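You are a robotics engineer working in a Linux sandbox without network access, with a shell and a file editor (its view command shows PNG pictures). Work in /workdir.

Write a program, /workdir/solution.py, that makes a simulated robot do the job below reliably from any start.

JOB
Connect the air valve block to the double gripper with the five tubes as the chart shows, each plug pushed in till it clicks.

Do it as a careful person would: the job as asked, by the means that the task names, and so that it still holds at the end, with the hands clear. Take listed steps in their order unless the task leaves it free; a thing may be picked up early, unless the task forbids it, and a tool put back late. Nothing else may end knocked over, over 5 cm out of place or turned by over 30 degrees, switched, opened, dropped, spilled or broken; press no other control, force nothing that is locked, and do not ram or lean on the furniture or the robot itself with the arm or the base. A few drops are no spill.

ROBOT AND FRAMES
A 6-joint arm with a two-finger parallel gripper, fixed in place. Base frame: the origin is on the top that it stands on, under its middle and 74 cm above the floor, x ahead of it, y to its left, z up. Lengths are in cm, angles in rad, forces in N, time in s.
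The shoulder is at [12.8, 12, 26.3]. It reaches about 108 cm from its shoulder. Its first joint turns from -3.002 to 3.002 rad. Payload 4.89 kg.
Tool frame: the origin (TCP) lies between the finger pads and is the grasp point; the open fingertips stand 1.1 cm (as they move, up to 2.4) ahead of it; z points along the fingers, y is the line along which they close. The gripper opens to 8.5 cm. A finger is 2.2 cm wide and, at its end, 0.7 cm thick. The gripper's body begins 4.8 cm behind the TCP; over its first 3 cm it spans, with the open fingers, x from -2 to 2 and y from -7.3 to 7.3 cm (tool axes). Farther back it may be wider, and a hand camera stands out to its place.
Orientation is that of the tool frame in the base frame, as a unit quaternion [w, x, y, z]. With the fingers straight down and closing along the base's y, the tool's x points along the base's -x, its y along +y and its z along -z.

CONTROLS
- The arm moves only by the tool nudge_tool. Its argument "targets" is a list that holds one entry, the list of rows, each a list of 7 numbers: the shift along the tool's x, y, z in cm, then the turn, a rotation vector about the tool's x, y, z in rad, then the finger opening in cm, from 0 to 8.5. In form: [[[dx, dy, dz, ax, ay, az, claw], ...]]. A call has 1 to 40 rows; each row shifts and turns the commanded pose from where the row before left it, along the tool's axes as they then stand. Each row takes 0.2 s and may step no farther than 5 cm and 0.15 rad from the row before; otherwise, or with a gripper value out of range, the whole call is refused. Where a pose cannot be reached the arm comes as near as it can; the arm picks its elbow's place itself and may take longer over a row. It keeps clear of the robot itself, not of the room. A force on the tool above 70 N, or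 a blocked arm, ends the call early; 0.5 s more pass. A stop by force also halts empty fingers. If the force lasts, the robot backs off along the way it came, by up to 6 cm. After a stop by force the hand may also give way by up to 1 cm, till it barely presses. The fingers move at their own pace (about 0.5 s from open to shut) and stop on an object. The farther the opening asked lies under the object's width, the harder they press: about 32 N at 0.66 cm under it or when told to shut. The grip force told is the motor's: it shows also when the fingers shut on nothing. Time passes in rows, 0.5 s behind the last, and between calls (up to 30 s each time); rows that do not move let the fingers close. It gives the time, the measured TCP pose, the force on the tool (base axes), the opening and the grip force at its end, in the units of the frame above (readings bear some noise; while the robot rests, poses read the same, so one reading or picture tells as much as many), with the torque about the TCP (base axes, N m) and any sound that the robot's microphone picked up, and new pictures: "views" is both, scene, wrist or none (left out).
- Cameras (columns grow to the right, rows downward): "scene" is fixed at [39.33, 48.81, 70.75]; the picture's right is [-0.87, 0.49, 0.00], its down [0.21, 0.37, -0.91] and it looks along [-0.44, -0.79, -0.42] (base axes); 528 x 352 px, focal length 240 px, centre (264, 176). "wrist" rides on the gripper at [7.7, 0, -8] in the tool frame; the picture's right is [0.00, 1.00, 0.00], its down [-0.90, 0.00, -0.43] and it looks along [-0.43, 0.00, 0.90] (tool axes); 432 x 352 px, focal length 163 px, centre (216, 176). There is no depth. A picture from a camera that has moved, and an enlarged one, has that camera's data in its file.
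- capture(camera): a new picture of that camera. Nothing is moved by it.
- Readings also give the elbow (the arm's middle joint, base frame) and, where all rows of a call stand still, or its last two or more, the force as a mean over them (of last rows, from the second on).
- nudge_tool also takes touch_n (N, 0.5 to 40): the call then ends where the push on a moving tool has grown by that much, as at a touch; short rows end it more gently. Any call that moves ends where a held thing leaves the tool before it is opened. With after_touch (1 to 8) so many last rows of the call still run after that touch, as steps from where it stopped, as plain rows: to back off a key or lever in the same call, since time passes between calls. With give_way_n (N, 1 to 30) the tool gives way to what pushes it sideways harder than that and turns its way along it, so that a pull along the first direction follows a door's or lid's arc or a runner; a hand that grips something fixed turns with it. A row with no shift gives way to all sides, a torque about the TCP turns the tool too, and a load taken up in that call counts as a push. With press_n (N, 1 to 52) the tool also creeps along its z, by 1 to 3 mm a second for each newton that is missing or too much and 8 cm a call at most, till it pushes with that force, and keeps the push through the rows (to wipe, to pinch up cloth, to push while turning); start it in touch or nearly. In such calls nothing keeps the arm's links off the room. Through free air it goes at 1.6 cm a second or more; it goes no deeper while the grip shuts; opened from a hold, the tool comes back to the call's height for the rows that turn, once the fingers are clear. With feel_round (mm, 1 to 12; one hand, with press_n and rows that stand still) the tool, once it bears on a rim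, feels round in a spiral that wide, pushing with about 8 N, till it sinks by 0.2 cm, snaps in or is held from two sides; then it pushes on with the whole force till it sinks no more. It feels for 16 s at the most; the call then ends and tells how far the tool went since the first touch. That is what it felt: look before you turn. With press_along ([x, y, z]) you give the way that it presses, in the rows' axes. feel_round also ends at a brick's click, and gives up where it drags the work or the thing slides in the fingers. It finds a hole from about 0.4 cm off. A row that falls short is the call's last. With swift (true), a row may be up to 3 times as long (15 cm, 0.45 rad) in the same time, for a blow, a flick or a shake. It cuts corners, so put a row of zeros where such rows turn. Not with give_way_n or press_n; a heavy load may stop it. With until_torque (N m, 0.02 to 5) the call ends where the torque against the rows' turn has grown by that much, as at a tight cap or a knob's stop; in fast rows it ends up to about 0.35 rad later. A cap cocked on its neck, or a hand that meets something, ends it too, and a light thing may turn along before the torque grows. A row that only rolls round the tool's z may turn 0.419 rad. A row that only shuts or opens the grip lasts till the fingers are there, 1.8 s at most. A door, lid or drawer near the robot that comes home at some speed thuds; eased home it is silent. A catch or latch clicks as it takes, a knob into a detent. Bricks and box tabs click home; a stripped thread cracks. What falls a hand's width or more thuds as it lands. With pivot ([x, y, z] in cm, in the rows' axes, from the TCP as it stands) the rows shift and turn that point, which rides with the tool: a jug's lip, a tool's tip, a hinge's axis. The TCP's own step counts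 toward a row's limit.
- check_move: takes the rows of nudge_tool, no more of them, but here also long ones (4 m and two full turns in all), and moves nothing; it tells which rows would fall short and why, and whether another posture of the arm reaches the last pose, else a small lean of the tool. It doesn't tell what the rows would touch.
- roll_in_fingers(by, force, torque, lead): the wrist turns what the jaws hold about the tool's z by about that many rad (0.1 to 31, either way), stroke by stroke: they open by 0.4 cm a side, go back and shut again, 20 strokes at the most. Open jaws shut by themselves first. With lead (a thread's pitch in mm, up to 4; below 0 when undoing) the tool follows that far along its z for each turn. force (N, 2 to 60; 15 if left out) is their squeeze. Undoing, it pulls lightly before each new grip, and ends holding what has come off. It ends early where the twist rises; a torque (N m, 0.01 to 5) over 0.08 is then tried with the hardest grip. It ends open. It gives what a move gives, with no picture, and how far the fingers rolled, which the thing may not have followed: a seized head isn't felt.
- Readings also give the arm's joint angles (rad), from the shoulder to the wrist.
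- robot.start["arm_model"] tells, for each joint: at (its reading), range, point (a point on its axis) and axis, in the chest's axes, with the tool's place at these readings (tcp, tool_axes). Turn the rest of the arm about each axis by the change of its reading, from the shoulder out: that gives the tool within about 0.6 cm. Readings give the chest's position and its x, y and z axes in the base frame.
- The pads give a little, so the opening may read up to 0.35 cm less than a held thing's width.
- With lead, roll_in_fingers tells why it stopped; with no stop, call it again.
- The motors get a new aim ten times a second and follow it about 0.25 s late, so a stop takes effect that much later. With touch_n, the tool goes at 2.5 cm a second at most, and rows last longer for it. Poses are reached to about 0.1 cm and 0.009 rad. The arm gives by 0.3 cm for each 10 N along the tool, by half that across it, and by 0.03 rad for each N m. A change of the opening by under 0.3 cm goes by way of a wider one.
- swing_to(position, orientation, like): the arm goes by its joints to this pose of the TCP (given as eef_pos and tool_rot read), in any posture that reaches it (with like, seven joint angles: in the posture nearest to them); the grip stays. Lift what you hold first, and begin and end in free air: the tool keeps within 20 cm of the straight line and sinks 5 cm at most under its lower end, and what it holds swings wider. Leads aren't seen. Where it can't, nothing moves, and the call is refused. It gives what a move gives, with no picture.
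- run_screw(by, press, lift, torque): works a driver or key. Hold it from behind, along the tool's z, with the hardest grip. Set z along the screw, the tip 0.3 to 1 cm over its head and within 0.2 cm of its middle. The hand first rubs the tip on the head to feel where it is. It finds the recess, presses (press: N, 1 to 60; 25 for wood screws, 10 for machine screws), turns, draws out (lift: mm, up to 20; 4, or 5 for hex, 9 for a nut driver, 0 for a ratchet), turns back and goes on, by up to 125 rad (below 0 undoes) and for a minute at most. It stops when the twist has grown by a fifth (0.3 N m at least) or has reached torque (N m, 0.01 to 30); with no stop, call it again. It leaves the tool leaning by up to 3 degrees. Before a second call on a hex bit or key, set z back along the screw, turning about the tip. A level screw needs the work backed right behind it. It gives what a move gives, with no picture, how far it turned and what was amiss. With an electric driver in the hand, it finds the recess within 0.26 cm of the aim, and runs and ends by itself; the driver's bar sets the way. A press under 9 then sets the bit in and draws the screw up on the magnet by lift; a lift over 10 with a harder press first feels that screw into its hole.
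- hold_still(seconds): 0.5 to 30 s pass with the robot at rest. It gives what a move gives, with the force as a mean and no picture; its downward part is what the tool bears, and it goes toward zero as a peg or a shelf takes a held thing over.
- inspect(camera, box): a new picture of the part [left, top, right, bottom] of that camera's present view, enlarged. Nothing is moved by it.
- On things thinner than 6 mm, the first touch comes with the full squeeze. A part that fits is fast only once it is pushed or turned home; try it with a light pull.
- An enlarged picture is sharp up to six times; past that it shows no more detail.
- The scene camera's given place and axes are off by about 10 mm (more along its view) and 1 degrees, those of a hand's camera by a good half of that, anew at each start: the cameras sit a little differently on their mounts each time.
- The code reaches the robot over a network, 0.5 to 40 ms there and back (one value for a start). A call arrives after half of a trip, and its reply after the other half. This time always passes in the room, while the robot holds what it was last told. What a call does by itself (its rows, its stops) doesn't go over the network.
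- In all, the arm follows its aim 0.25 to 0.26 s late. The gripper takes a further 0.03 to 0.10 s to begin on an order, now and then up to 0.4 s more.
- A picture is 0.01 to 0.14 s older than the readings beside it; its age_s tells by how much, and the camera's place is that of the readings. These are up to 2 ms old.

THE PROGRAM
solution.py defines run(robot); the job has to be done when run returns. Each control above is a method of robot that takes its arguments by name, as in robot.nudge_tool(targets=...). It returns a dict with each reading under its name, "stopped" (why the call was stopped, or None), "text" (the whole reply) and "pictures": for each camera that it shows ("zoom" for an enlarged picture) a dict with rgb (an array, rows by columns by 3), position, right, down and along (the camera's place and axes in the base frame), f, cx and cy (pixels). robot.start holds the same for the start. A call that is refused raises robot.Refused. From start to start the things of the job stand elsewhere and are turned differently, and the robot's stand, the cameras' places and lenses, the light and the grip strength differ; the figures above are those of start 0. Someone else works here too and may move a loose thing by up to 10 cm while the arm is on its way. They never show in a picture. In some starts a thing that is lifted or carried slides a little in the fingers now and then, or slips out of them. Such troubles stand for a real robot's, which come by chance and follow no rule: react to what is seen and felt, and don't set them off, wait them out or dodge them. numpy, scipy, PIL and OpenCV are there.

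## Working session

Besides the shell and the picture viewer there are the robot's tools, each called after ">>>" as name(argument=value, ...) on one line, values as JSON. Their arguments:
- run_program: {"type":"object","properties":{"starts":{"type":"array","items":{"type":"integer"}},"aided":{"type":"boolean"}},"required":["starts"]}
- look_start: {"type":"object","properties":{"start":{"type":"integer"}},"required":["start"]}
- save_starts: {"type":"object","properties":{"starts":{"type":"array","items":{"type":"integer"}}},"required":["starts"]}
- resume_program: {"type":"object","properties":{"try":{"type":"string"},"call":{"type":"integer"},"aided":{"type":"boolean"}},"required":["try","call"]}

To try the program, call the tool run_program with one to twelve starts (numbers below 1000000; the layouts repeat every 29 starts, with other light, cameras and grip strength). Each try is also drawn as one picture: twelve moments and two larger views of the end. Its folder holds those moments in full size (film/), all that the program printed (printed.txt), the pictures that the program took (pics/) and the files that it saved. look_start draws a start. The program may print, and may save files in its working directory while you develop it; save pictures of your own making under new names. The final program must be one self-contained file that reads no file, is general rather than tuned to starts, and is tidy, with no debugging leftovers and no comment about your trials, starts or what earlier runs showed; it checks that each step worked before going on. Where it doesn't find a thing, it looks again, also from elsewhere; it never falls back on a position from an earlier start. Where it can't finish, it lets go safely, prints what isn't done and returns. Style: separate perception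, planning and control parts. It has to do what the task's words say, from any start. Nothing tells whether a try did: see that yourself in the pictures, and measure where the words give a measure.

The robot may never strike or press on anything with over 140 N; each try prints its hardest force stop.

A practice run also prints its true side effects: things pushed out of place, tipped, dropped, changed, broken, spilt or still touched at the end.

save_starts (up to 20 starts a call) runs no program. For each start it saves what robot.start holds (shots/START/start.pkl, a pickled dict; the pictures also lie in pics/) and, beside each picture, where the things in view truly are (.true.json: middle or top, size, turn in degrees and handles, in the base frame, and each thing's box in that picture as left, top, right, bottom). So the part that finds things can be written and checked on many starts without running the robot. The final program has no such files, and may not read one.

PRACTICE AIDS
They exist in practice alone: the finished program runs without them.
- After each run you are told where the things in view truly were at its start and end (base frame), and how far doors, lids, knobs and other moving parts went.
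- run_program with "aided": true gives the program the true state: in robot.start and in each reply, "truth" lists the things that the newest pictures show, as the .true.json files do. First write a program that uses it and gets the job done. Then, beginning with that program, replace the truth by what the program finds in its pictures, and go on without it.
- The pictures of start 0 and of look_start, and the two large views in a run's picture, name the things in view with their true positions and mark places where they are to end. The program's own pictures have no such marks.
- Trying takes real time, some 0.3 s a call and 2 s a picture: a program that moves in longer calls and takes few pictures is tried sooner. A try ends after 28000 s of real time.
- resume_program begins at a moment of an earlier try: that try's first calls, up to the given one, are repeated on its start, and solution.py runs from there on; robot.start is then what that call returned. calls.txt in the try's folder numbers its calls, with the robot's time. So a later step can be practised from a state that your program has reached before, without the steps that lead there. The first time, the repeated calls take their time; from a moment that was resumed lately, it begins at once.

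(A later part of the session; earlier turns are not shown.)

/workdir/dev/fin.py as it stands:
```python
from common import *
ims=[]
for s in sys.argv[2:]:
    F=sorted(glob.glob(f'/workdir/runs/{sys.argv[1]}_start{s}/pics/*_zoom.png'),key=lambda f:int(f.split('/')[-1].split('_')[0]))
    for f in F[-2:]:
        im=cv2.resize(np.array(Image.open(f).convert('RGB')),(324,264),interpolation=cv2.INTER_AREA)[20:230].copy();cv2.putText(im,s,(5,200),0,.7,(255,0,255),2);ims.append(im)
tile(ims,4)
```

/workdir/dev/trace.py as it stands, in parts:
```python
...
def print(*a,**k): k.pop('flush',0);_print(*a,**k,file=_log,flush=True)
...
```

View /workdir/dev/o.png

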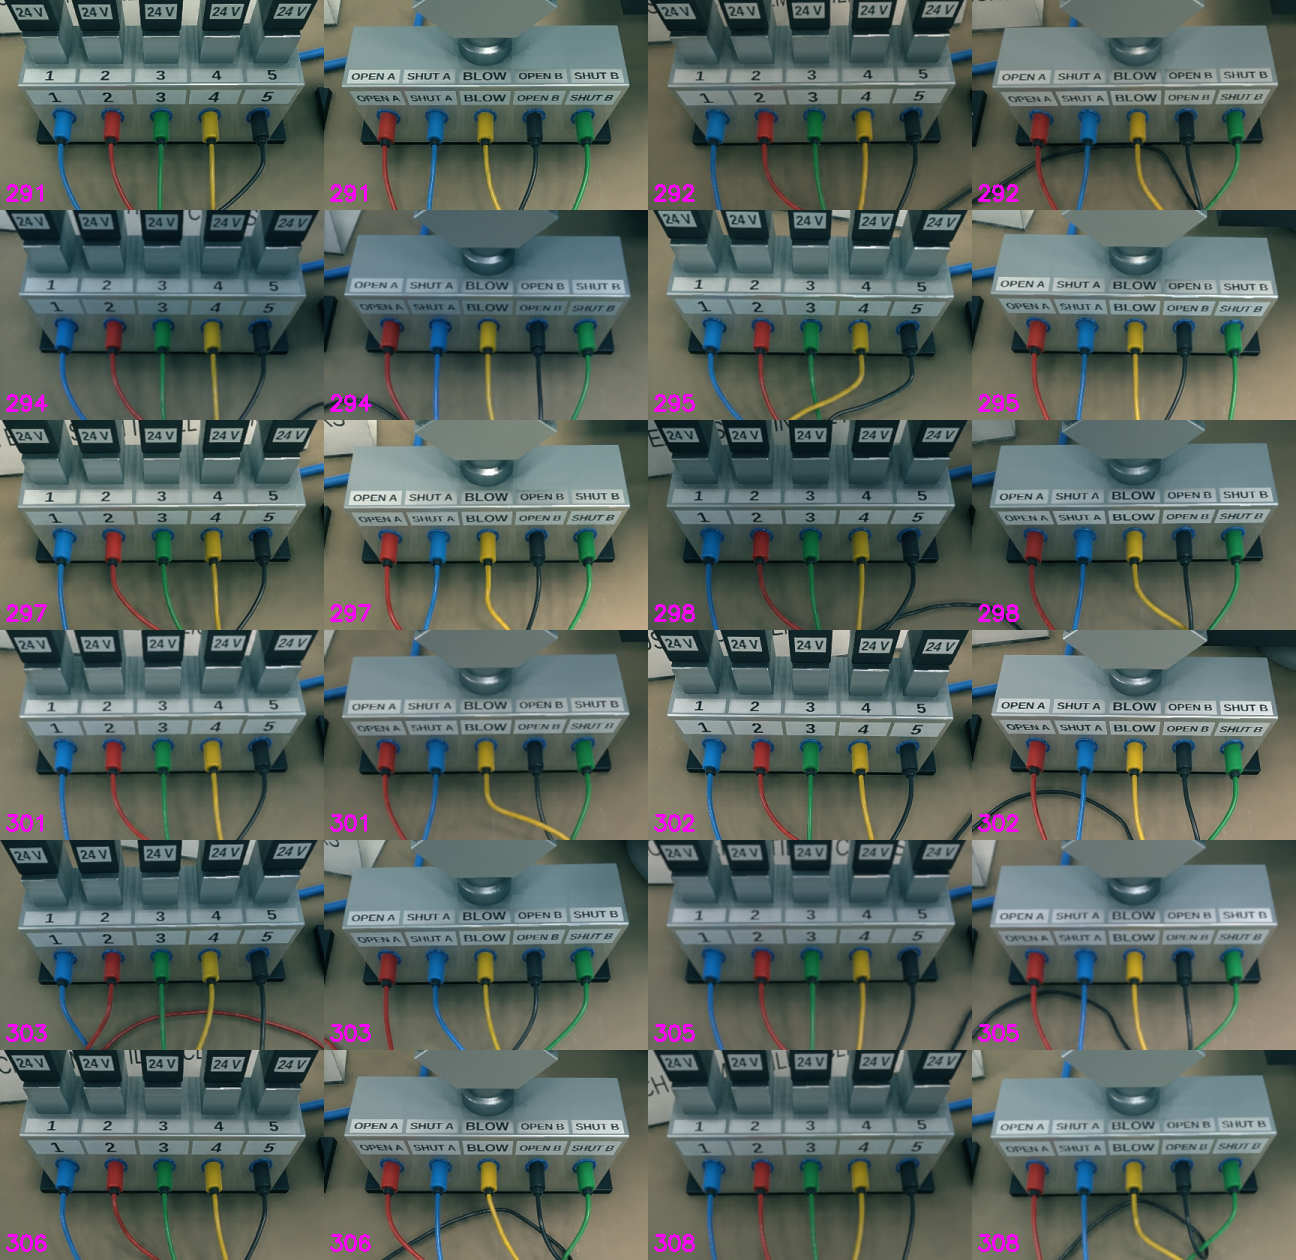

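View /workdir/runs/031_start306/film.png

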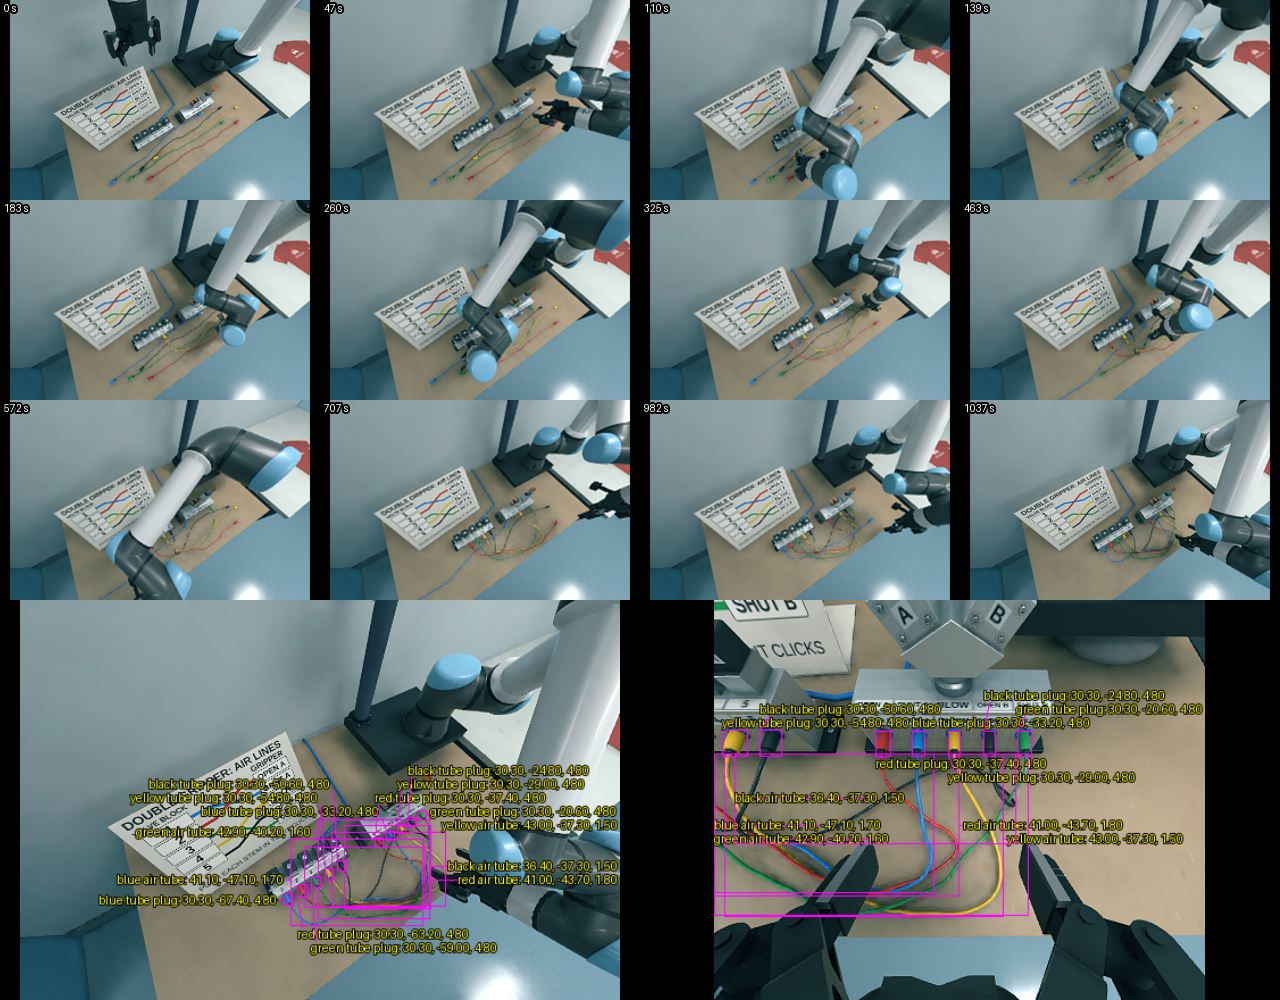

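>>> run_program(starts=[310,311,313,314,316,318,312,293,307,299,296,304])

```text
start 310: the program ran to its end; ended at 759 s after 372 calls; force stops 0; side effects: none; picture: runs/032_start310/film.png
truly, at the start (base frame, cm): blue air tube middle [47.4, -50.9, 0.3]; blue tube plug middle [48.8, -81.7, 0.7], turned 3.0 degrees; blue tube plug middle [46.1, -20.2, 0.7], turned 3.0 degrees; red air tube middle [41.3, -29.7, 0.4]; red tube plug middle [44.8, -60.1, 0.7], turned 175.0 degrees; red tube plug middle [37.5, 0.8, 0.7], turned 5.0 degrees; green air tube middle [42.8, -42.6, 0.3]; green tube plug middle [43.7, -73.3, 0.7], turned -178.0 degrees; green tube plug middle [45.2, -12.1, 0.7], turned 166.0 degrees; yellow air tube middle [38.5, -42.4, 0.4]; yellow tube plug middle [38.0, -73.1, 0.7], turned 0.0 degrees; yellow tube plug middle [37.0, -11.7, 0.7], turned 179.0 degrees; black air tube middle [37.9, -35.2, 0.3]; black tube plug middle [35.7, -65.8, 0.7], turned -3.0 degrees; black tube plug middle [41.6, -4.7, 0.7], turned 168.0 degrees; air line chart middle [5.3, -68.9, 13.3], turned 77.0 degrees
truly, at the end (base frame, cm): blue air tube middle [43.7, -49.7, 1.7]; blue tube plug middle [30.2, -33.2, 4.8], turned 72.0 degrees; red air tube middle [41.9, -45.1, 2.1]; red tube plug middle [30.2, -37.4, 4.8], turned 84.0 degrees; green air tube middle [42.5, -40.1, 1.5]; green tube plug middle [30.2, -59.0, 4.8], turned -113.0 degrees; green tube plug middle [30.2, -20.6, 4.8], turned 83.0 degrees; yellow air tube middle [42.1, -38.9, 1.7]; yellow tube plug middle [30.2, -54.8, 4.8], turned -94.0 degrees; yellow tube plug middle [30.2, -29.0, 4.8], turned 86.0 degrees; black air tube middle [42.4, -35.0, 1.7]; black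 tube plug middle [30.2, -50.6, 4.8], turned -105.0 degrees; black tube plug middle [30.2, -24.8, 4.8], turned 89.0 degrees
All five tubes are connected.

start 311: the program ran to its end; ended at 945 s after 485 calls; force stops 0; side effects: none; picture: runs/032_start311/film.png
truly, at the start (base frame, cm): blue air tube middle [42.1, -46.4, 0.4]; blue tube plug middle [41.9, -77.0, 0.7], turned 2.0 degrees; blue tube plug middle [41.2, -15.9, 0.7], turned 176.0 degrees; red air tube middle [41.8, -35.4, 0.3]; red tube plug middle [40.3, -65.7, 0.7], turned -179.0 degrees; red tube plug middle [43.2, -5.1, 0.7], turned 180.0 degrees; green air tube middle [33.5, -53.6, 0.3]; green tube plug middle [32.7, -84.3, 0.7], turned 0.0 degrees; green tube plug middle [34.4, -22.8, 0.7], turned -1.0 degrees; yellow air tube middle [26.5, -35.8, 0.3]; yellow tube plug middle [26.8, -66.6, 0.7], turned 1.0 degrees; yellow tube plug middle [26.0, -5.1, 0.7], turned -179.0 degrees; black air tube middle [28.2, -46.8, 0.3]; black tube plug middle [28.2, -77.6, 0.7], turned 1.0 degrees; black tube plug middle [28.2, -16.1, 0.7], turned 0.0 degrees
truly, at the end (base frame, cm): blue air tube middle [37.3, -46.8, 2.0]; blue tube plug middle [25.2, -67.4, 4.8], turned -94.0 degrees; blue tube plug middle [25.1, -33.2, 4.8], turned -72.0 degrees; red air tube middle [37.7, -44.6, 2.1]; red tube plug middle [25.2, -63.2, 4.8], turned 94.0 degrees; red tube plug middle [25.2, -37.4, 4.8], turned 85.0 degrees; green air tube middle [36.4, -42.8, 1.7]; green tube plug middle [25.2, -59.0, 4.8], turned 91.0 degrees; green tube plug middle [25.1, -20.6, 4.8], turned 89.0 degrees; yellow air tube middle [36.0, -39.6, 2.1]; yellow tube plug middle [25.2, -54.8, 4.8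], turned 91.0 degrees; yellow tube plug middle [25.2, -29.0, 4.8], turned 89.0 degrees; black air tube middle [32.0, -42.5, 1.7]; black tube plug middle [25.2, -50.6, 4.8], turned 94.0 degrees; black tube plug middle [25.1, -24.8, 4.8], turned 104.0 degrees
Trying again: the yellow plug does not lie free.
All five tubes are connected.

start 313: the program ran to its end; ended at 1048 s after 534 calls; force stops 0; side effects: none; picture: runs/032_start313/film.png
truly, at the start (base frame, cm): blue air tube middle [42.8, -44.6, 0.3]; blue tube plug middle [43.7, -75.3, 0.7], turned 2.0 degrees; blue tube plug middle [42.0, -13.8, 0.7], turned -179.0 degrees; red air tube middle [37.2, -41.5, 0.3]; red tube plug middle [38.1, -72.2, 0.7], turned -179.0 degrees; red tube plug middle [36.3, -10.7, 0.7], turned -178.0 degrees; green air tube middle [30.5, -53.0, 0.3]; green tube plug middle [22.7, -82.6, 0.7], turned 164.0 degrees; green tube plug middle [38.0, -23.3, 0.7], turned -3.0 degrees; yellow air tube middle [35.5, -35.2, 0.4]; yellow tube plug middle [36.6, -65.1, 0.7], turned 160.0 degrees; yellow tube plug middle [31.6, -5.0, 0.7], turned -1.0 degrees; black air tube middle [32.9, -51.5, 0.3]; black tube plug middle [33.8, -81.7, 0.7], turned 14.0 degrees; black tube plug middle [30.2, -21.5, 0.7], turned -167.0 degrees
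truly, at the end (base frame, cm): blue air tube middle [38.0, -52.5, 2.1]; blue tube plug middle [25.1, -72.4, 4.8], turned -136.0 degrees; blue tube plug middle [25.1, -38.2, 4.8], turned 77.0 degrees; red air tube middle [38.3, -50.7, 1.9]; red tube plug middle [25.1, -68.2, 4.8], turned -98.0 degrees; red tube plug middle [25.2, -42.4, 4.8], turned -84.0 degrees; green air tube middle [36.9, -46.5, 1.8]; green tube plug middle [25.1, -64.0, 4.8], turned 96.0 degrees; green tube plug middle [25.1, -25.6, 4.8], turned -88.0 degrees; yellow air tube middle [37.3, -45.6, 2.1]; yellow tube plug middle [25.1, -59.8, 4.8], turned -95.0 degrees; yellow tube plug middle [25.1, -34.0, 4.8], turned 89.0 degrees; black air tube middle [36.9, -46.4, 2.0]; black tube plug middle [25.1, -55.6, 4.8], turned 92.0 degrees; black tube plug middle [25.2, -29.8, 4.8], turned -90.0 degrees
All five tubes are connected.

start 314: the program ran to its end; ended at 920 s after 490 calls; force stops 0; side effects: none; picture: runs/032_start314/film.png
truly, at the start (base frame, cm): blue air tube middle [42.3, -46.3, 0.3]; blue tube plug middle [42.7, -77.1, 0.7], turned 1.0 degrees; blue tube plug middle [41.9, -15.6, 0.7], turned -180.0 degrees; red air tube middle [38.8, -32.2, 0.3]; red tube plug middle [39.1, -62.9, 0.7], turned 2.0 degrees; red tube plug middle [37.3, -1.6, 0.7], turned -178.0 degrees; green air tube middle [37.0, -47.7, 0.3]; green tube plug middle [37.3, -78.4, 0.7], turned 3.0 degrees; green tube plug middle [36.9, -17.1, 0.7], turned 173.0 degrees; yellow air tube middle [32.0, -39.5, 0.3]; yellow tube plug middle [32.2, -70.2, 0.7], turned 0.0 degrees; yellow tube plug middle [31.6, -8.7, 0.7], turned -179.0 degrees; black air tube middle [27.2,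 -46.3, 0.3]; black tube plug middle [24.2, -76.9, 0.7], turned -4.0 degrees; black tube plug middle [30.1, -15.7, 0.7], turned -5.0 degrees
truly, at the end (base frame, cm): blue air tube middle [37.7, -47.0, 2.0]; blue tube plug middle [25.3, -67.4, 4.8], turned -177.0 degrees; blue tube plug middle [25.3, -33.2, 4.8], turned 72.0 degrees; red air tube middle [37.8, -44.7, 2.0]; red tube plug middle [25.3, -63.2, 4.8], turned -92.0 degrees; red tube plug middle [25.3, -37.4, 4.8], turned -82.0 degrees; green air tube middle [36.6, -42.4, 1.7]; green tube plug middle [25.3, -59.0, 4.8], turned 91.0 degrees; green tube plug middle [25.3, -20.6, 4.8], turned 87.0 degrees; yellow air tube middle [34.0, -39.8, 1.7]; yellow tube plug middle [25.3, -54.8, 4.8], turned -94.0 degrees; yellow tube plug middle [25.3, -29.0, 4.8], turned 87.0 degrees; black air tube middle [34.0, -42.9, 2.0]; black tube plug middle [25.3, -50.6, 4.8], turned -98.0 degrees; black tube plug middle [25.3, -24.8, 4.8], turned 90.0 degrees
All five tubes are connected.

start 316: the program ran to its end; ended at 875 s after 449 calls; force stops 0; side effects: none; picture: runs/032_start316/film.png
truly, at the start (base frame, cm): blue air tube middle [36.7, -56.1, 0.3]; blue tube plug middle [40.5, -86.5, 0.7], turned 7.0 degrees; red air tube middle [46.0, -42.1, 0.3]; red tube plug middle [44.8, -72.8, 0.7], turned -1.0 degrees; red tube plug middle [47.3, -11.4, 0.7], turned 177.0 degrees; green air tube middle [40.2, -49.4, 0.3]; green tube plug middle [38.5, -80.0, 0.7], turned 157.0 degrees; green tube plug middle [41.2, -18.8, 0.7], turned -3.0 degrees; yellow air tube middle [39.3, -35.3, 0.4]; yellow tube plug middle [48.7, -63.6, 0.7], turned -144.0 degrees; yellow tube plug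 middle [36.9, -4.9, 0.7], turned 3.0 degrees; black air tube middle [33.4, -45.6, 0.4]; black tube plug middle [35.2, -75.6, 0.7], turned -170.0 degrees; air line chart middle [4.0, -63.9, 13.3], turned 86.0 degrees
truly, at the end (base frame, cm): blue air tube middle [42.0, -47.7, 1.8]; blue tube plug middle [30.3, -33.2, 4.8], turned 85.0 degrees; red air tube middle [43.9, -46.1, 2.0]; red tube plug middle [30.3, -37.4, 4.8], turned -77.0 degrees; green air tube middle [42.2, -41.0, 1.7]; green tube plug middle [30.3, -20.6, 4.8], turned -89.0 degrees; yellow air tube middle [41.8, -37.6, 2.0]; yellow tube plug middle [30.3, -54.8, 4.8], turned 131.0 degrees; yellow tube plug middle [30.3, -29.0, 4.8], turned 89.0 degrees; black air tube middle [42.2, -39.7, 1.8]; black tube plug middle [30.3, -50.6, 4.8], turned 90.0 degrees; black tube plug middle [30.3, -24.8, 4.8], turned 90.0 degrees
All five tubes are connected.

start 318: the program ran to its end; ended at 998 s after 513 calls; force stops 0; side effects: none; picture: runs/032_start318/film.png
truly, at the start (base frame, cm): blue air tube middle [48.6, -40.1, 0.3]; blue tube plug middle [49.6, -70.8, 0.7], turned 3.0 degrees; blue tube plug middle [47.0, -9.4, 0.7], turned -178.0 degrees; red air tube middle [46.8, -48.6, 0.3]; red tube plug middle [44.8, -79.2, 0.7], turned 176.0 degrees; red tube plug middle [49.2, -17.9, 0.7], turned 0.0 degrees; green air tube middle [42.4, -39.5, 0.3]; green tube plug middle [42.4, -70.2, 0.7], turned 1.0 degrees; green tube plug middle [42.4, -8.7, 0.7], turned 0.0 degrees; yellow air tube middle [33.3, -42.2, 0.3]; yellow tube plug middle [32.6, -72.3, 0.7], turned 11.0 degrees; yellow tube plug middle [34.3, -12.1, 0.7], turned -170.0 degrees; black air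 tube middle [37.3, -55.6, 0.3]; black tube plug middle [39.0, -85.7, 0.7], turned -175.0 degrees; black tube plug middle [33.7, -25.8, 0.7], turned -170.0 degrees; air line chart middle [5.1, -71.0, 13.3], turned 99.0 degrees
truly, at the end (base frame, cm): blue air tube middle [43.2, -52.7, 1.9]; blue tube plug middle [30.3, -72.4, 4.8], turned -113.0 degrees; blue tube plug middle [30.3, -38.2, 4.8], turned 87.0 degrees; red air tube middle [44.2, -51.7, 1.8]; red tube plug middle [30.3, -68.2, 4.8], turned 93.0 degrees; red tube plug middle [30.3, -42.4, 4.8], turned 83.0 degrees; green air tube middle [42.9, -44.2, 1.7]; green tube plug middle [30.3, -64.0, 4.8], turned -102.0 degrees; green tube plug middle [30.3, -25.6, 4.8], turned -77.0 degrees; yellow air tube middle [42.6, -47.0, 2.0]; yellow tube plug middle [30.3, -59.8, 4.8], turned 90.0 degrees; yellow tube plug middle [30.3, -34.0, 4.8], turned -78.0 degrees; black air tube middle [41.5, -47.6, 1.9]; black tube plug middle [30.3, -55.6, 4.8], turned 92.0 degrees; black tube plug middle [30.3, -29.8, 4.8], turned 87.0 degrees
All five tubes are connected.

start 312: the program ran to its end; ended at 1225 s after 631 calls; force stops 0; side effects: none; picture: runs/032_start312/film.png
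truly, at the start (base frame, cm): blue air tube middle [43.0, -41.6, 0.3]; blue tube plug middle [43.7, -72.4, 0.7], turned 1.0 degrees; blue tube plug middle [42.3, -10.9, 0.7], turned -179.0 degrees; red air tube middle [29.0, -29.4, 0.4]; red tube plug middle [31.8, -58.5, 0.7], turned 167.0 degrees; red tube plug middle [29.7, 0.5, 0.7], turned 1.0 degrees; green air tube middle [37.2, -48.8, 0.3]; green tube plug middle [37.4, -79.5, 0.7], turned 2.0 degrees; green tube plug middle [37.1, -18.0, 0.7], turned 0.0 degrees; yellow air tube middle [32.3, -39.9, 0.3]; yellow tube plug middle [34.0, -70.6, 0.7], turned 3.0 degrees; yellow tube plug middle [30.6, -9.2, 0.7], turned 4.0 degrees; black air tube middle [27.4, -50.0, 0.3]; black tube plug middle [27.3, -80.7, 0.7], turned -2.0 degrees; black tube plug middle [25.4, -19.3, 0.7], turned 179.0 degrees; air line chart middle [-1.6, -62.8, 13.3], turned 88.0 degrees
truly, at the end (base frame, cm): blue air tube middle [37.7, -46.9, 2.1]; blue tube plug middle [25.3, -67.4, 4.8], turned -87.0 degrees; blue tube plug middle [25.3, -33.2, 4.8], turned -66.0 degrees; red air tube middle [35.3, -45.9, 1.8]; red tube plug middle [25.3, -63.2, 4.8], turned 92.0 degrees; red tube plug middle [25.3, -37.4, 4.8], turned -80.0 degrees; green air tube middle [36.6, -42.9, 1.8]; green tube plug middle [25.3, -59.0, 4.8], turned 101.0 degrees; green tube plug middle [25.3, -20.6, 4.8], turned 24.0 degrees; yellow air tube middle [38.6, -38.2, 1.7]; yellow tube plug middle [25.3, -54.8, 4.8], turned -138.0 degrees; yellow tube plug middle [25.3, -29.0, 4.8], turned 84.0 degrees; black air tube middle [37.1, -39.5, 2.0]; black tube plug middle [25.3, -50.6, 4.8], turned 89.0 degrees; black tube plug middle [25.3, -24.8, 4.8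], turned -92.0 degrees
Trying again: the fingers have met something on the way down.
All five tubes are connected.

start 293: the program ran to its end; ended at 909 s after 427 calls; force stops 0; side effects: none; picture: runs/032_start293/film.png
truly, at the start (base frame, cm): blue air tube middle [43.3, -40.4, 0.3]; blue tube plug middle [44.0, -71.2, 0.7], turned 1.0 degrees; blue tube plug middle [42.7, -9.7, 0.7], turned -179.0 degrees; red air tube middle [40.5, -33.3, 0.3]; red tube plug middle [40.9, -64.0, 0.7], turned 1.0 degrees; red tube plug middle [40.1, -2.6, 0.7], turned -180.0 degrees; green air tube middle [35.6, -43.9, 0.3]; green tube plug middle [34.1, -74.6, 0.7], turned -1.0 degrees; green tube plug middle [37.2, -13.2, 0.7], turned -3.0 degrees; yellow air tube middle [29.7, -21.6, 0.3]; yellow tube plug middle [32.2, -52.3, 0.7], turned 5.0 degrees; yellow tube plug middle [26.8, 9.0, 0.7], turned -175.0 degrees; black air tube middle [25.6, -36.7, 0.3]; black tube plug middle [26.8, -67.4, 0.7], turned 4.0 degrees; black tube plug middle [24.4, -5.9, 0.7], turned 2.0 degrees
truly, at the end (base frame, cm): blue air tube middle [37.6, -42.1, 2.1]; blue tube plug middle [25.3, -28.2, 4.8], turned 79.0 degrees; red air tube middle [37.1, -39.3, 2.0]; red tube plug middle [25.3, -32.4, 4.8], turned 83.0 degrees; green air tube middle [37.9, -35.1, 1.9]; green tube plug middle [25.3, -54.0, 4.8], turned 97.0 degrees; green tube plug middle [25.3, -15.6, 4.8], turned -88.0 degrees; yellow air tube middle [38.0, -33.3, 1.9]; yellow tube plug middle [25.3, -49.8, 4.8], turned -91.0 degrees; yellow tube plug middle [25.3, -24.0, 4.8], turned -85.0 degrees; black air tube middle [34.4, -35.0, 2.0]; black tube plug middle [25.3, -45.6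, 4.8], turned 91.0 degrees; black tube plug middle [25.3, -19.8, 4.8], turned 91.0 degrees
All five tubes are connected.

start 307: the program ran to its end; ended at 1296 s after 654 calls; force stops 0; side effects: none; picture: runs/032_start307/film.png
truly, at the start (base frame, cm): blue air tube middle [48.7, -35.3, 0.3]; blue tube plug middle [48.5, -66.0, 0.7], turned 0.0 degrees; blue tube plug middle [48.9, -4.5, 0.7], turned 179.0 degrees; red air tube middle [44.9, -39.1, 0.3]; red tube plug middle [45.4, -69.8, 0.7], turned 0.0 degrees; red tube plug middle [44.4, -8.3, 0.7], turned 1.0 degrees; green air tube middle [34.1, -53.4, 0.3]; green tube plug middle [31.3, -83.9, 0.7], turned -3.0 degrees; green tube plug middle [33.6, -22.8, 0.7], turned -176.0 degrees; yellow air tube middle [37.0, -34.7, 0.5]; yellow tube plug middle [30.3, -63.1, 0.7], turned 5.0 degrees; yellow tube plug middle [39.7, -7.4, 0.7], turned -150.0 degrees; black air tube middle [39.2, -47.5, 0.3]; black tube plug middle [42.5, -78.0, 0.7], turned 6.0 degrees; black tube plug middle [35.5, -17.0, 0.7], turned -175.0 degrees
truly, at the end (base frame, cm): blue air tube middle [42.4, -49.9, 2.0]; blue tube plug middle [30.3, -33.2, 4.8], turned 86.0 degrees; red air tube middle [44.2, -46.8, 1.8]; red tube plug middle [30.3, -37.4, 4.8], turned 85.0 degrees; green air tube middle [41.5, -41.5, 1.7]; green tube plug middle [30.3, -59.0, 4.8], turned 88.0 degrees; green tube plug middle [30.3, -20.6, 4.8], turned 88.0 degrees; yellow air tube middle [44.5, -40.7, 1.6]; yellow tube plug middle [30.3, -54.8, 4.8], turned 90.0 degrees; yellow tube plug middle [30.3, -29.0, 4.8], turned -75.0 degrees; black air tube middle [42.5, -42.4, 1.8]; black tube plug middle [30.3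, -50.6, 4.8], turned -102.0 degrees; black tube plug middle [30.3, -24.8, 4.8], turned 87.0 degrees
Trying again: the fingers have met something on the way down.
Trying again: the fingers have met something on the way down.
Trying again: lifting was cut short.
Trying again: the yellow plug does not lie free.
All five tubes are connected.

start 299: the program ran to its end; ended at 982 s after 503 calls; force stops 1, the hardest at 70 N; side effects: none; picture: runs/032_start299/film.png
truly, at the start (base frame, cm): blue air tube middle [47.8, -50.1, 0.4]; blue tube plug middle [44.1, -19.8, 0.7], turned -167.0 degrees; red air tube middle [45.4, -45.3, 0.3]; red tube plug middle [47.2, -14.7, 0.7], turned -1.0 degrees; green air tube middle [44.0, -38.0, 0.3]; green tube plug middle [45.8, -7.3, 0.7], turned -6.0 degrees; yellow air tube middle [31.2, -39.1, 0.3]; black air tube middle [36.5, -48.3, 0.3]; black tube plug middle [35.2, -17.5, 0.7], turned 3.0 degrees
truly, at the end (base frame, cm): blue air tube middle [43.8, -49.6, 1.9]; blue tube plug middle [30.2, -33.2, 4.8], turned 87.0 degrees; red air tube middle [43.5, -45.6, 2.0]; red tube plug middle [30.2, -37.4, 4.8], turned -81.0 degrees; green air tube middle [42.6, -39.7, 1.9]; green tube plug middle [30.2, -20.6, 4.8], turned -55.0 degrees; yellow air tube middle [35.3, -40.2, 1.8]; yellow tube plug middle [30.2, -54.8, 4.8], turned -92.0 degrees; yellow tube plug middle [30.2, -29.0, 4.8], turned 89.0 degrees; black air tube middle [41.3, -42.1, 2.1]; black tube plug middle [30.2, -50.6, 4.8], turned 91.0 degrees; black tube plug middle [30.2, -24.8, 4.8], turned 90.0 degrees
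Trying again: the fingers have met something on the way down.
All five tubes are connected.

start 296: the program ran to its end; ended at 1087 s after 533 calls; force stops 0; side effects: none; picture: runs/032_start296/film.png
truly, at the start (base frame, cm): blue air tube middle [38.7, -58.4, 0.3]; blue tube plug middle [38.0, -89.2, 0.7], turned -1.0 degrees; blue tube plug middle [39.5, -27.7, 0.7], turned 178.0 degrees; red air tube middle [44.6, -46.4, 0.3]; red tube plug middle [45.3, -77.1, 0.7], turned 3.0 degrees; red tube plug middle [43.7, -15.6, 0.7], turned -180.0 degrees; green air tube middle [30.6, -59.8, 0.3]; green tube plug middle [31.6, -90.5, 0.7], turned 177.0 degrees; green tube plug middle [31.9, -29.2, 0.7], turned -9.0 degrees; yellow air tube middle [43.6, -43.0, 0.5]; yellow tube plug middle [40.2, -72.6, 0.7], turned -178.0 degrees; yellow tube plug middle [48.3, -13.8, 0.7], turned 12.0 degrees; black air tube middle [32.8, -52.3, 0.3]; black tube plug middle [29.4, -82.7, 0.7], turned -6.0 degrees; black tube plug middle [34.8, -21.8, 0.7], turned 176.0 degrees; air line chart middle [9.8, -76.7, 13.3], turned 89.0 degrees
truly, at the end (base frame, cm): blue air tube middle [43.7, -54.0, 1.8]; blue tube plug middle [30.3, -38.2, 4.8], turned 87.0 degrees; red air tube middle [43.8, -51.1, 2.2]; red tube plug middle [30.3, -42.4, 4.8], turned -12.0 degrees; green air tube middle [38.6, -48.9, 2.2]; green tube plug middle [30.3, -64.0, 4.8], turned 91.0 degrees; green tube plug middle [30.3, -25.6, 4.8], turned -86.0 degrees; yellow air tube middle [44.8, -47.9, 2.2]; yellow tube plug middle [30.3, -59.8, 4.8], turned -27.0 degrees; yellow tube plug middle [30.3, -34.0, 4.8], turned -87.0 degrees; black air tube middle [39.4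, -48.9, 2.1]; black tube plug middle [30.3, -55.6, 4.8], turned 88.0 degrees; black tube plug middle [30.3, -29.8, 4.8], turned 88.0 degrees
All five tubes are connected.

start 304: the program ran to its end; ended at 1021 s after 537 calls; force stops 0; side effects: none; picture: runs/032_start304/film.png
truly, at the start (base frame, cm): blue air tube middle [43.5, -45.5, 0.3]; blue tube plug middle [40.2, -76.0, 0.7], turned 172.0 degrees; blue tube plug middle [47.3, -15.0, 0.7], turned 173.0 degrees; red air tube middle [47.9, -25.7, 0.3]; red tube plug middle [45.1, -56.2, 0.7], turned 4.0 degrees; red tube plug middle [49.0, 5.1, 0.7], turned 176.0 degrees; green air tube middle [45.0, -39.3, 0.4]; green tube plug middle [48.7, -69.8, 0.7], turned 8.0 degrees; green tube plug middle [40.7, -8.8, 0.7], turned -173.0 degrees; yellow air tube middle [34.8, -28.6, 0.3]; yellow tube plug middle [37.3, -59.2, 0.7], turned 5.0 degrees; yellow tube plug middle [32.0, 2.0, 0.7], turned -175.0 degrees; black air tube middle [31.1, -42.2, 0.3]; black tube plug middle [29.8, -72.9, 0.7], turned -1.0 degrees; black tube plug middle [32.4, -11.4, 0.7], turned -2.0 degrees; air line chart middle [0.2, -53.0, 13.3], turned 78.0 degrees
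truly, at the end (base frame, cm): blue air tube middle [42.4, -36.8, 1.9]; blue tube plug middle [30.3, -57.4, 4.8], turned 100.0 degrees; blue tube plug middle [30.3, -23.2, 4.8], turned 87.0 degrees; red air tube middle [44.3, -36.7, 1.9]; red tube plug middle [30.3, -53.2, 4.8], turned 91.0 degrees; red tube plug middle [30.3, -27.4, 4.8], turned 86.0 degrees; green air tube middle [42.8, -31.3, 1.8]; green tube plug middle [30.3, -49.0, 4.8], turned 94.0 degrees; green tube plug middle [30.3, -10.6, 4.8], turned -87.0 degrees; yellow air tube middle [42.6, -28.3, 1.6]; yellow tube plug middle [30.3, -44.8, 4.8], turned -92.0 degrees; yellow tube plug middle [30.3, -19.0, 4.8], turned -80.0 degrees; black air tube middle [41.8, -32.7, 1.9]; black tube plug middle [30.3, -40.6, 4.8], turned 94.0 degrees; black tube plug middle [30.3, -14.8, 4.8], turned -83.0 degrees
Trying again: the green plug does not lie free.
All five tubes are connected.
```

```bash
cd /workdir; awk '{print $4,$5,$6,$7,$8}' runs/032_start299/calls.txt | sort | uniq -c; grep -n -i "stop\|force" runs/032_start299/calls.txt | head; ls runs/032_start299/film; cat runs/032_start299/printed.txt; python3 dev/fin.py 032 310 311 313 314 316 318 312 293 307 299 296 304; sed -n 1,400p runs/032_start299/calls.txt | awk '{printf "%s:%s%s ", $1, $2, ($4=="inspect"?"i":($4=="hold_still"?"h":""))}' | fold -w 220 | head -30
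```

```text
     26 hold_still    
     72 inspect    
    405 nudge_tool    
00_0s.png
01_27s.png
02_93s.png
03_129s.png
04_171s.png
05_240s.png
06_305s.png
07_427s.png
08_538s.png
09_663s.png
10_908s.png
11_982s.png
Trying again: the fingers have met something on the way down.
All five tubes are connected.
1:0.0i 2:0.0i 3:0.1i 4:0.1i 5:6.7 6:7.7h 7:9.5 8:9.6i 9:12.7 10:12.7i 11:20.6 12:21.6h 13:22.7 14:22.7i 15:26.7 16:26.7i 17:37.0 18:38.3 19:38.3i 20:40.8 21:40.8i 22:48.0 23:48.0i 24:51.0 25:52.0h 26:52.0i 27:69.4 28:70.
3 29:70.3i 30:79.5 31:79.5i 32:87.3 33:87.3i 34:90.2 35:90.2i 36:93.1 37:94.1h 38:95.2 39:95.2i 40:106.7 41:106.8i 42:111.7 43:112.7h 44:113.8 45:117.1 46:118.0 47:118.9 48:120.6 49:121.5 50:122.4 51:123.3 52:129.4 53:13
2.2 54:134.1 55:137.8 56:138.7 57:140.4 58:144.4 59:144.4i 60:147.3 61:148.3h 62:149.4 63:149.4i 64:152.3 65:153.3h 66:154.4 67:154.4i 68:161.2 69:161.2i 70:165.3 71:168.8 72:169.7 73:170.6 74:171.5 75:173.2 76:174.2 77:
175.1 78:181.0 79:183.9 80:185.9 81:186.9h 82:188.1 83:191.8 84:192.7 85:194.4 86:197.9 87:197.9i 88:201.0 89:201.0i 90:204.7 91:205.7h 92:206.8 93:206.8i 94:216.6 95:217.6h 96:218.7 97:218.7i 98:224.1 99:227.4 100:228.3
 101:230.1 102:231.0 103:231.9 104:237.7 105:240.4 106:243.2 107:247.2 108:248.1 109:249.8 110:254.5 111:254.5i 112:257.6 113:257.6i 114:260.7 115:260.7i 116:266.5 117:266.5i 118:270.9 119:274.4 120:275.3 121:277.0 122:2
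77.9 123:278.8 124:279.7 125:280.6 126:284.2 127:289.2 128:292.5 129:293.4 130:294.3 131:295.2 132:298.1 133:299.2 134:300.3 135:301.4 136:302.5 137:303.6 138:304.9 139:306.2 140:307.5 141:308.8 142:309.7 143:310.6 144:3
12.4 145:318.5 146:318.5i 147:321.4 148:321.4i 149:324.3 150:324.3i 151:333.7 152:333.7i 153:338.2 154:341.7 155:342.6 156:344.3 157:345.2 158:346.1 159:347.0 160:350.6 161:357.6 162:360.8 163:361.7 164:362.6 165:363.5 1
66:366.4 167:367.5 168:368.6 169:369.7 170:370.8 171:372.1 172:373.4 173:374.7 174:375.7 175:376.6 176:378.3 177:384.4 178:384.4i 179:387.3 180:387.3i 181:390.4 182:390.4i 183:399.0 184:400.0h 185:401.1 186:401.1i 187:40
5.4 188:406.4h 189:407.5 190:411.0 191:411.9 192:413.6 193:414.9 194:418.6 195:418.6i 196:421.7 197:422.7h 198:423.8 199:423.8i 200:426.9 201:427.9h 202:429.7 203:429.7i 204:438.0 205:439.0h 206:440.1 207:440.1i 208:444.
4 209:447.9 210:448.8 211:449.7 212:450.6 213:452.4 214:453.3 215:454.2 216:455.2 217:456.1 218:457.0 219:460.7 220:467.4 221:470.6 222:471.5 223:472.4 224:473.3 225:476.2 226:477.3 227:478.4 228:479.6 229:480.7 230:482.
0 231:483.3 232:484.6 233:485.5 234:486.8 235:488.5 236:494.6 237:494.6i 238:497.6 239:497.6i 240:500.5 241:500.5i 242:509.2 243:509.2i 244:513.4 245:516.9 246:517.8 247:518.7 248:519.6 249:521.3 250:522.2 251:523.1 252:
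524.0 253:527.7 254:538.2 255:541.4 256:542.3 257:543.2 258:544.1 259:547.0 260:548.1 261:549.2 262:550.4 263:551.5 264:552.8 265:554.1 266:555.4 267:556.7 268:557.6 269:558.9 270:560.6 271:566.7 272:566.7i 273:569.7 274
:570.7h 275:571.8 276:571.8i 277:575.5 278:576.5h 279:577.6 280:577.6i 281:586.5 282:587.5h 283:588.6 284:588.6i 285:593.1 286:596.4 287:597.3 288:598.2 289:599.1 290:600.8 291:601.7 292:602.6 293:603.5 294:607.1 295:613
.5 296:616.7 297:617.6 298:618.6 299:619.5 300:622.5 301:623.6 302:624.7 303:625.8 304:626.9 305:628.0 306:629.3 307:630.6 308:631.9 309:632.8 310:634.1 311:635.8 312:642.4 313:642.4i 314:645.3 315:646.3h 316:647.4 317:6
47.4i 318:650.3 319:650.3i 320:655.4 321:655.4i 322:659.3 323:662.6 324:663.5 325:664.4 326:665.3 327:667.0 328:667.9 329:668.8 330:669.7 331:673.3 332:680.8 333:684.1 334:685.0 335:685.9 336:686.8 337:689.9 338:691.0 33
9:692.1 340:693.2 341:694.3 342:695.4 343:696.7 344:698.0 345:699.3 346:700.6 347:701.5 348:702.9 349:704.6 350:707.3 351:708.3h 352:709.4 353:709.4i 354:712.3 355:712.3i 356:715.4 357:715.4i 358:722.8 359:722.8i 360:727
.6 361:731.0 362:731.9 363:732.8 364:734.5 365:735.4 366:736.3 367:737.2 368:738.1 369:739.0 370:742.5 371:753.1 372:754.1h 373:755.2 374:758.5 375:759.4 376:760.3 377:761.2 378:764.3 379:765.4 380:766.5 381:767.6 382:76
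8.7 383:769.8 384:771.1 385:772.5 386:773.8 387:774.7 388:776.0 389:777.7 390:780.6 391:780.6i 392:783.7 393:783.7i 394:787.4 395:788.4h 396:789.5 397:789.5i 398:798.3 399:799.3h 400:800.4 
```

View /workdir/dev/o.png

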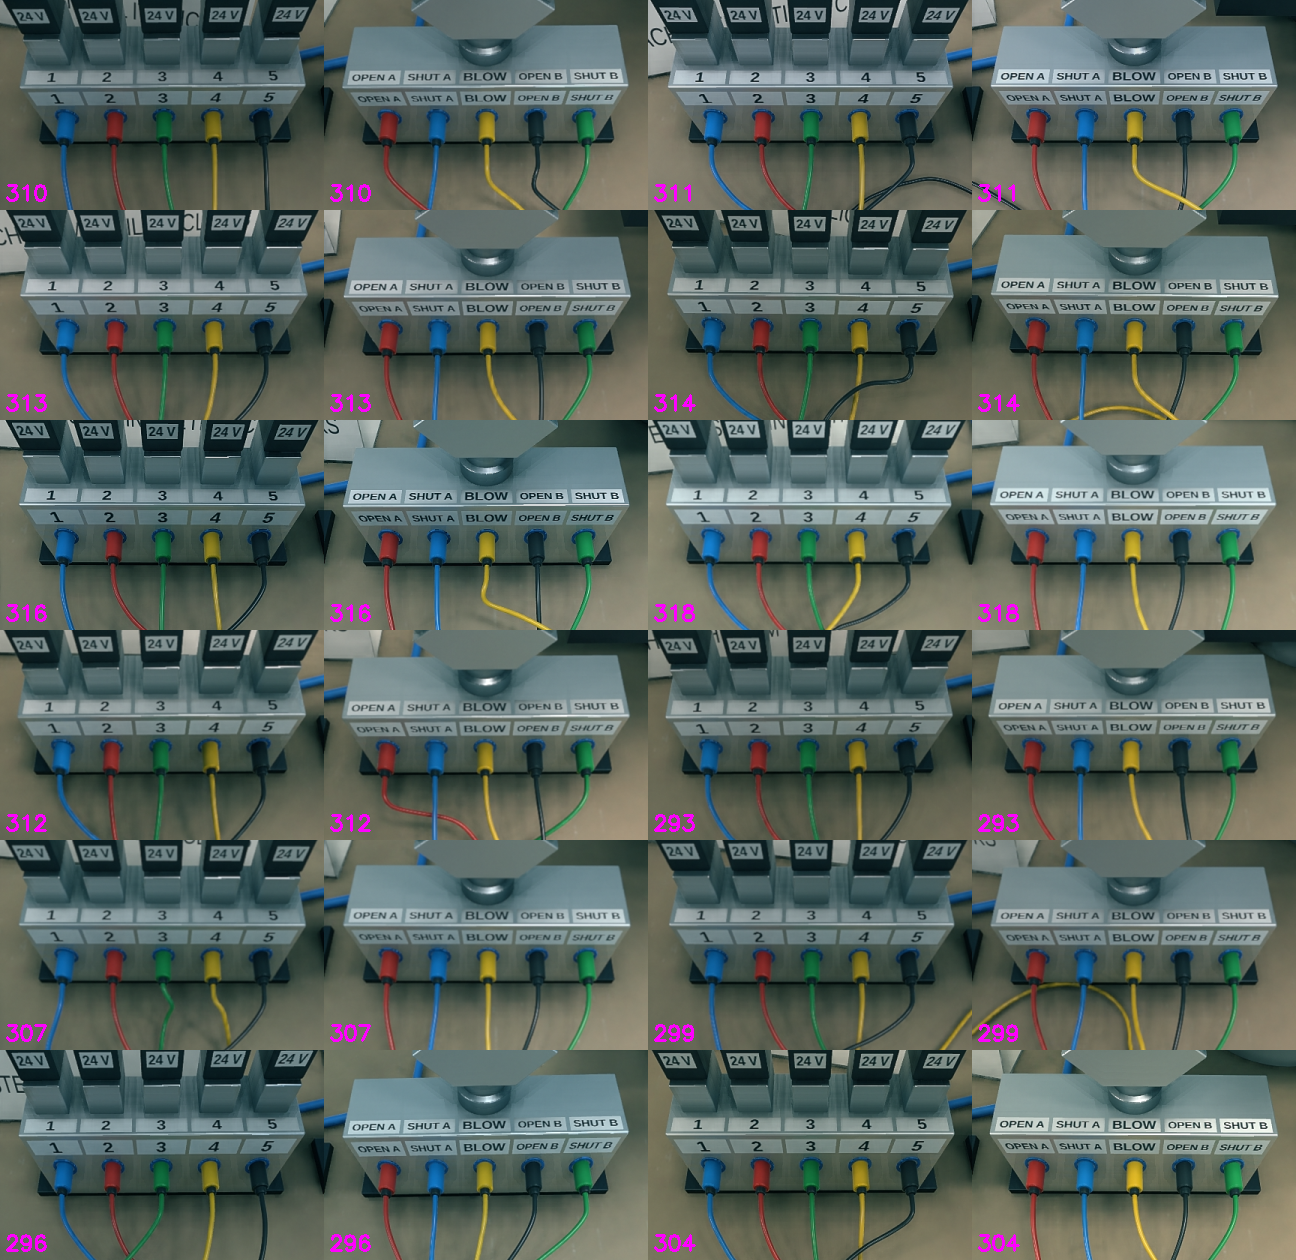

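View /workdir/runs/032_start299/film.png

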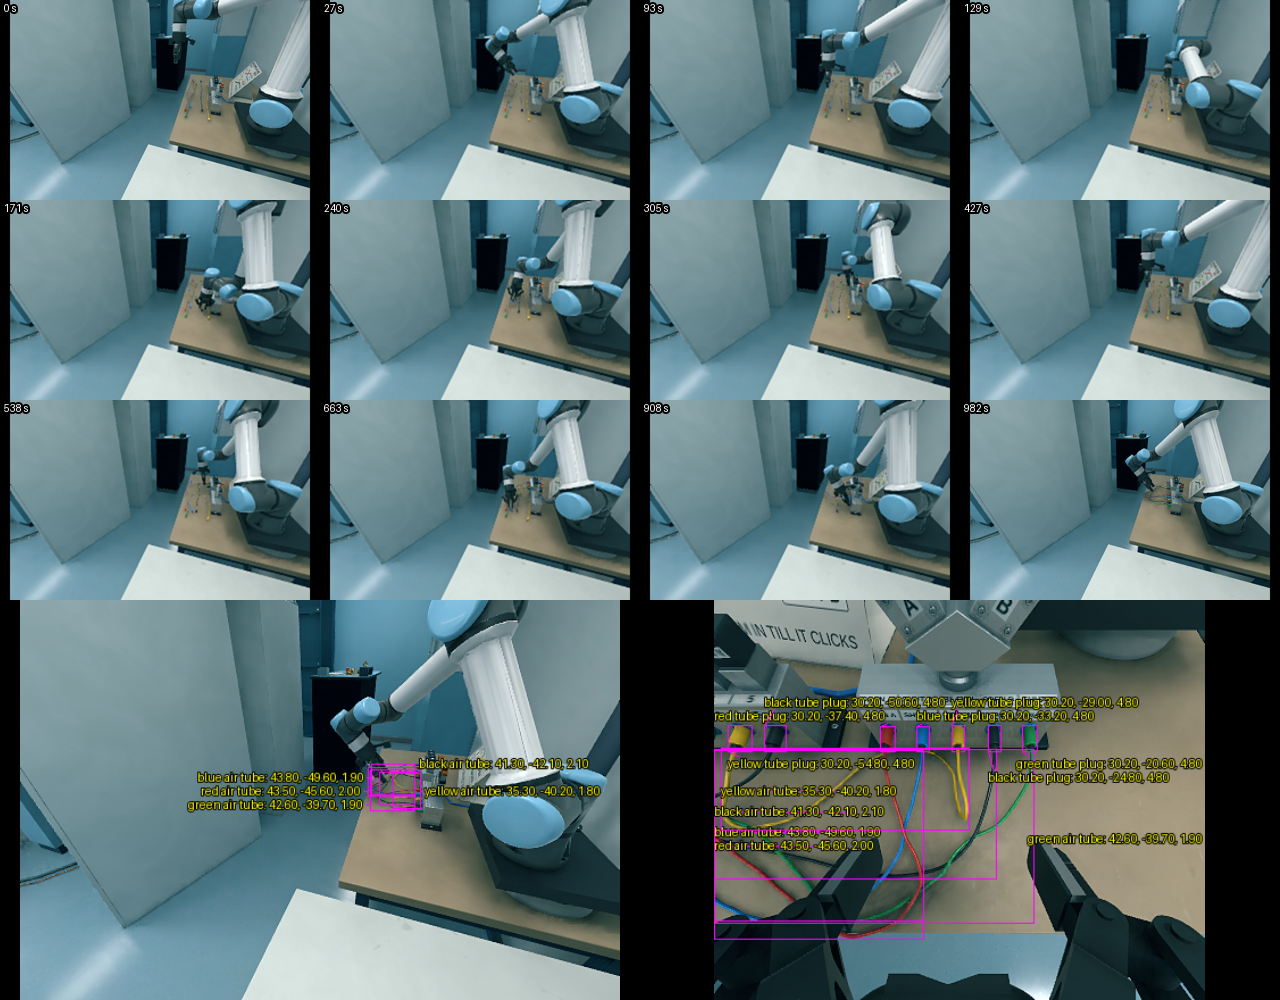

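```bash
cd /workdir; cat > solution.py <<'E'
def run(robot):
    print(robot.start.get("stopped")); print(robot.start["text"][:900])
E
sed -n 401,503p runs/032_start299/calls.txt | awk '{printf "%s:%s%s ", $1, $2, ($4=="inspect"?"i":($4=="hold_still"?"h":""))}' | fold -w 220; ls runs/032_start299/pics | grep -v json | tr '\n' ' ' | cut -c1-900
```

```text
401:800.4i 402:805.7 403:809.0 404:810.0 405:811.6 406:812.5 407:813.5 408:814.4 409:817.9 410:826.0 411:829.3 412:830.2 413:831.1 414:832.0 415:834.9 416:836.0 417:837.1 418:838.2 419:839.3 420:840.6 421:841.9 422:842.8
 423:844.1 424:845.9 425:848.4 426:848.4i 427:851.3 428:851.3i 429:854.2 430:854.2i 431:861.2 432:861.3i 433:866.2 434:869.7 435:870.6 436:872.3 437:873.2 438:874.1 439:875.0 440:875.9 441:879.4 442:886.0 443:887.0h 444:
888.1 445:891.4 446:892.3 447:893.2 448:894.1 449:897.2 450:898.3 451:899.4 452:900.5 453:901.6 454:903.0 455:904.2 456:905.6 457:906.5 458:907.8 459:909.5 460:911.6 461:911.6i 462:914.6 463:914.6i 464:917.6 465:918.6h 4
66:919.7 467:919.7i 468:926.2 469:926.2i 470:931.3 471:934.8 472:935.7 473:936.6 474:938.3 475:939.2 476:940.1 477:941.0 478:942.0 479:942.9 480:946.3 481:950.8 482:954.0 483:954.9 484:955.8 485:956.7 486:959.8 487:960.9
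 488:962.0 489:963.1 490:964.2 491:965.4 492:966.6 493:968.0 494:969.3 495:970.2 496:971.1 497:972.8 498:976.9 499:977.9h 500:979.0 501:979.0i 502:981.9 503:981.9i 000_scene.png 000_wrist.png 001_zoom.png 002_zoom.png 003_zoom.png 004_zoom.png 009_zoom.png 012_zoom.png 017_zoom.png 020_zoom.png 024_zoom.png 026_zoom.png 029_zoom.png 032_zoom.png 036_zoom.png 039_zoom.png 042_zoom.png 044_zoom.png 049_zoom.png 052_zoom.png 074_zoom.png 079_zoom.png 083_zoom.png 086_zoom.png 107_zoom.png 109_zoom.png 114_zoom.png 119_zoom.png 136_zoom.png 138_zoom.png 140_zoom.png 142_zoom.png 174_zoom.png 177_zoom.png 179_zoom.png 181_zoom.png 210_zoom.png 212_zoom.png 214_zoom.png 218_zoom.png 228_zoom.png 232_zoom.png 237_zoom.png 241_zoom.png 273_zoom.png 275_zoom.png 277_zoom.png 280_zoom.png 311_zoom.png 315_zoom.png 319_zoom.png 323_zoom.png 354_zoom.png 358_zoom.png 360_zoom.png 362_zoom.png 396_zoom.png 398_zoom.png 400_zoom.png 402_zoom.png 436_zoom.png 438_zoom.png 442_zoom.png 446_zoom.png 472_zoom.png 474_zoom.png 476_zoom.png 479_zoom.png 509_zoom.png 5
```

>>> resume_program(try="032_start299", call=192)

```text
start 299: the program ran to its end; ended at 411 s after 0 calls; force stops 0; side effects: none; picture: runs/033_start299/film.png
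truly, at the start (base frame, cm): blue air tube middle [47.8, -50.1, 0.4]; blue tube plug middle [44.1, -19.8, 0.7], turned -167.0 degrees; red air tube middle [45.4, -45.3, 0.3]; red tube plug middle [47.2, -14.7, 0.7], turned -1.0 degrees; green air tube middle [44.0, -38.0, 0.3]; green tube plug middle [45.8, -7.3, 0.7], turned -6.0 degrees; yellow air tube middle [31.2, -39.1, 0.3]; black air tube middle [36.5, -48.3, 0.3]; black tube plug middle [35.2, -17.5, 0.7], turned 3.0 degrees
truly, at the end (base frame, cm): blue air tube middle [47.0, -44.5, 0.4]; blue tube plug middle [48.3, -75.1, 0.7], turned -177.0 degrees; red air tube middle [45.9, -45.3, 0.3]; red tube plug middle [45.6, -75.9, 0.7], turned 178.0 degrees; green air tube middle [44.2, -38.0, 0.9]; yellow air tube middle [33.6, -38.9, 1.1]; black air tube middle [37.3, -45.7, 0.3]; black tube plug middle [37.8, -76.3, 0.7], turned -172.0 degrees
None
clock: 411.1
eef_pos: [48.36, -73.91, 2.62]
tool_rot: [0.087, 0.697, 0.706, -0.089]
force: [-0.6, 0.6, 0.9]
torque: [-0.02, -0.02, 0.02]
grip_width: 1.7
grasp_force: 0.2
joint angles: [-1.182, 1.072, 0.0, 1.121, 2.424, 1.665, 0.365]
elbow: [20.63, -34.17, 46.48]
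joints allow a turn about the tool's z of: [2.618, -3.316]
chest position: [0.0, -0.01, 26.31]
chest axes: [[1.0, 0.0, 0.0], [0.0, 1.0, 0.0], [0.0, 0.0, 1.0]]
```

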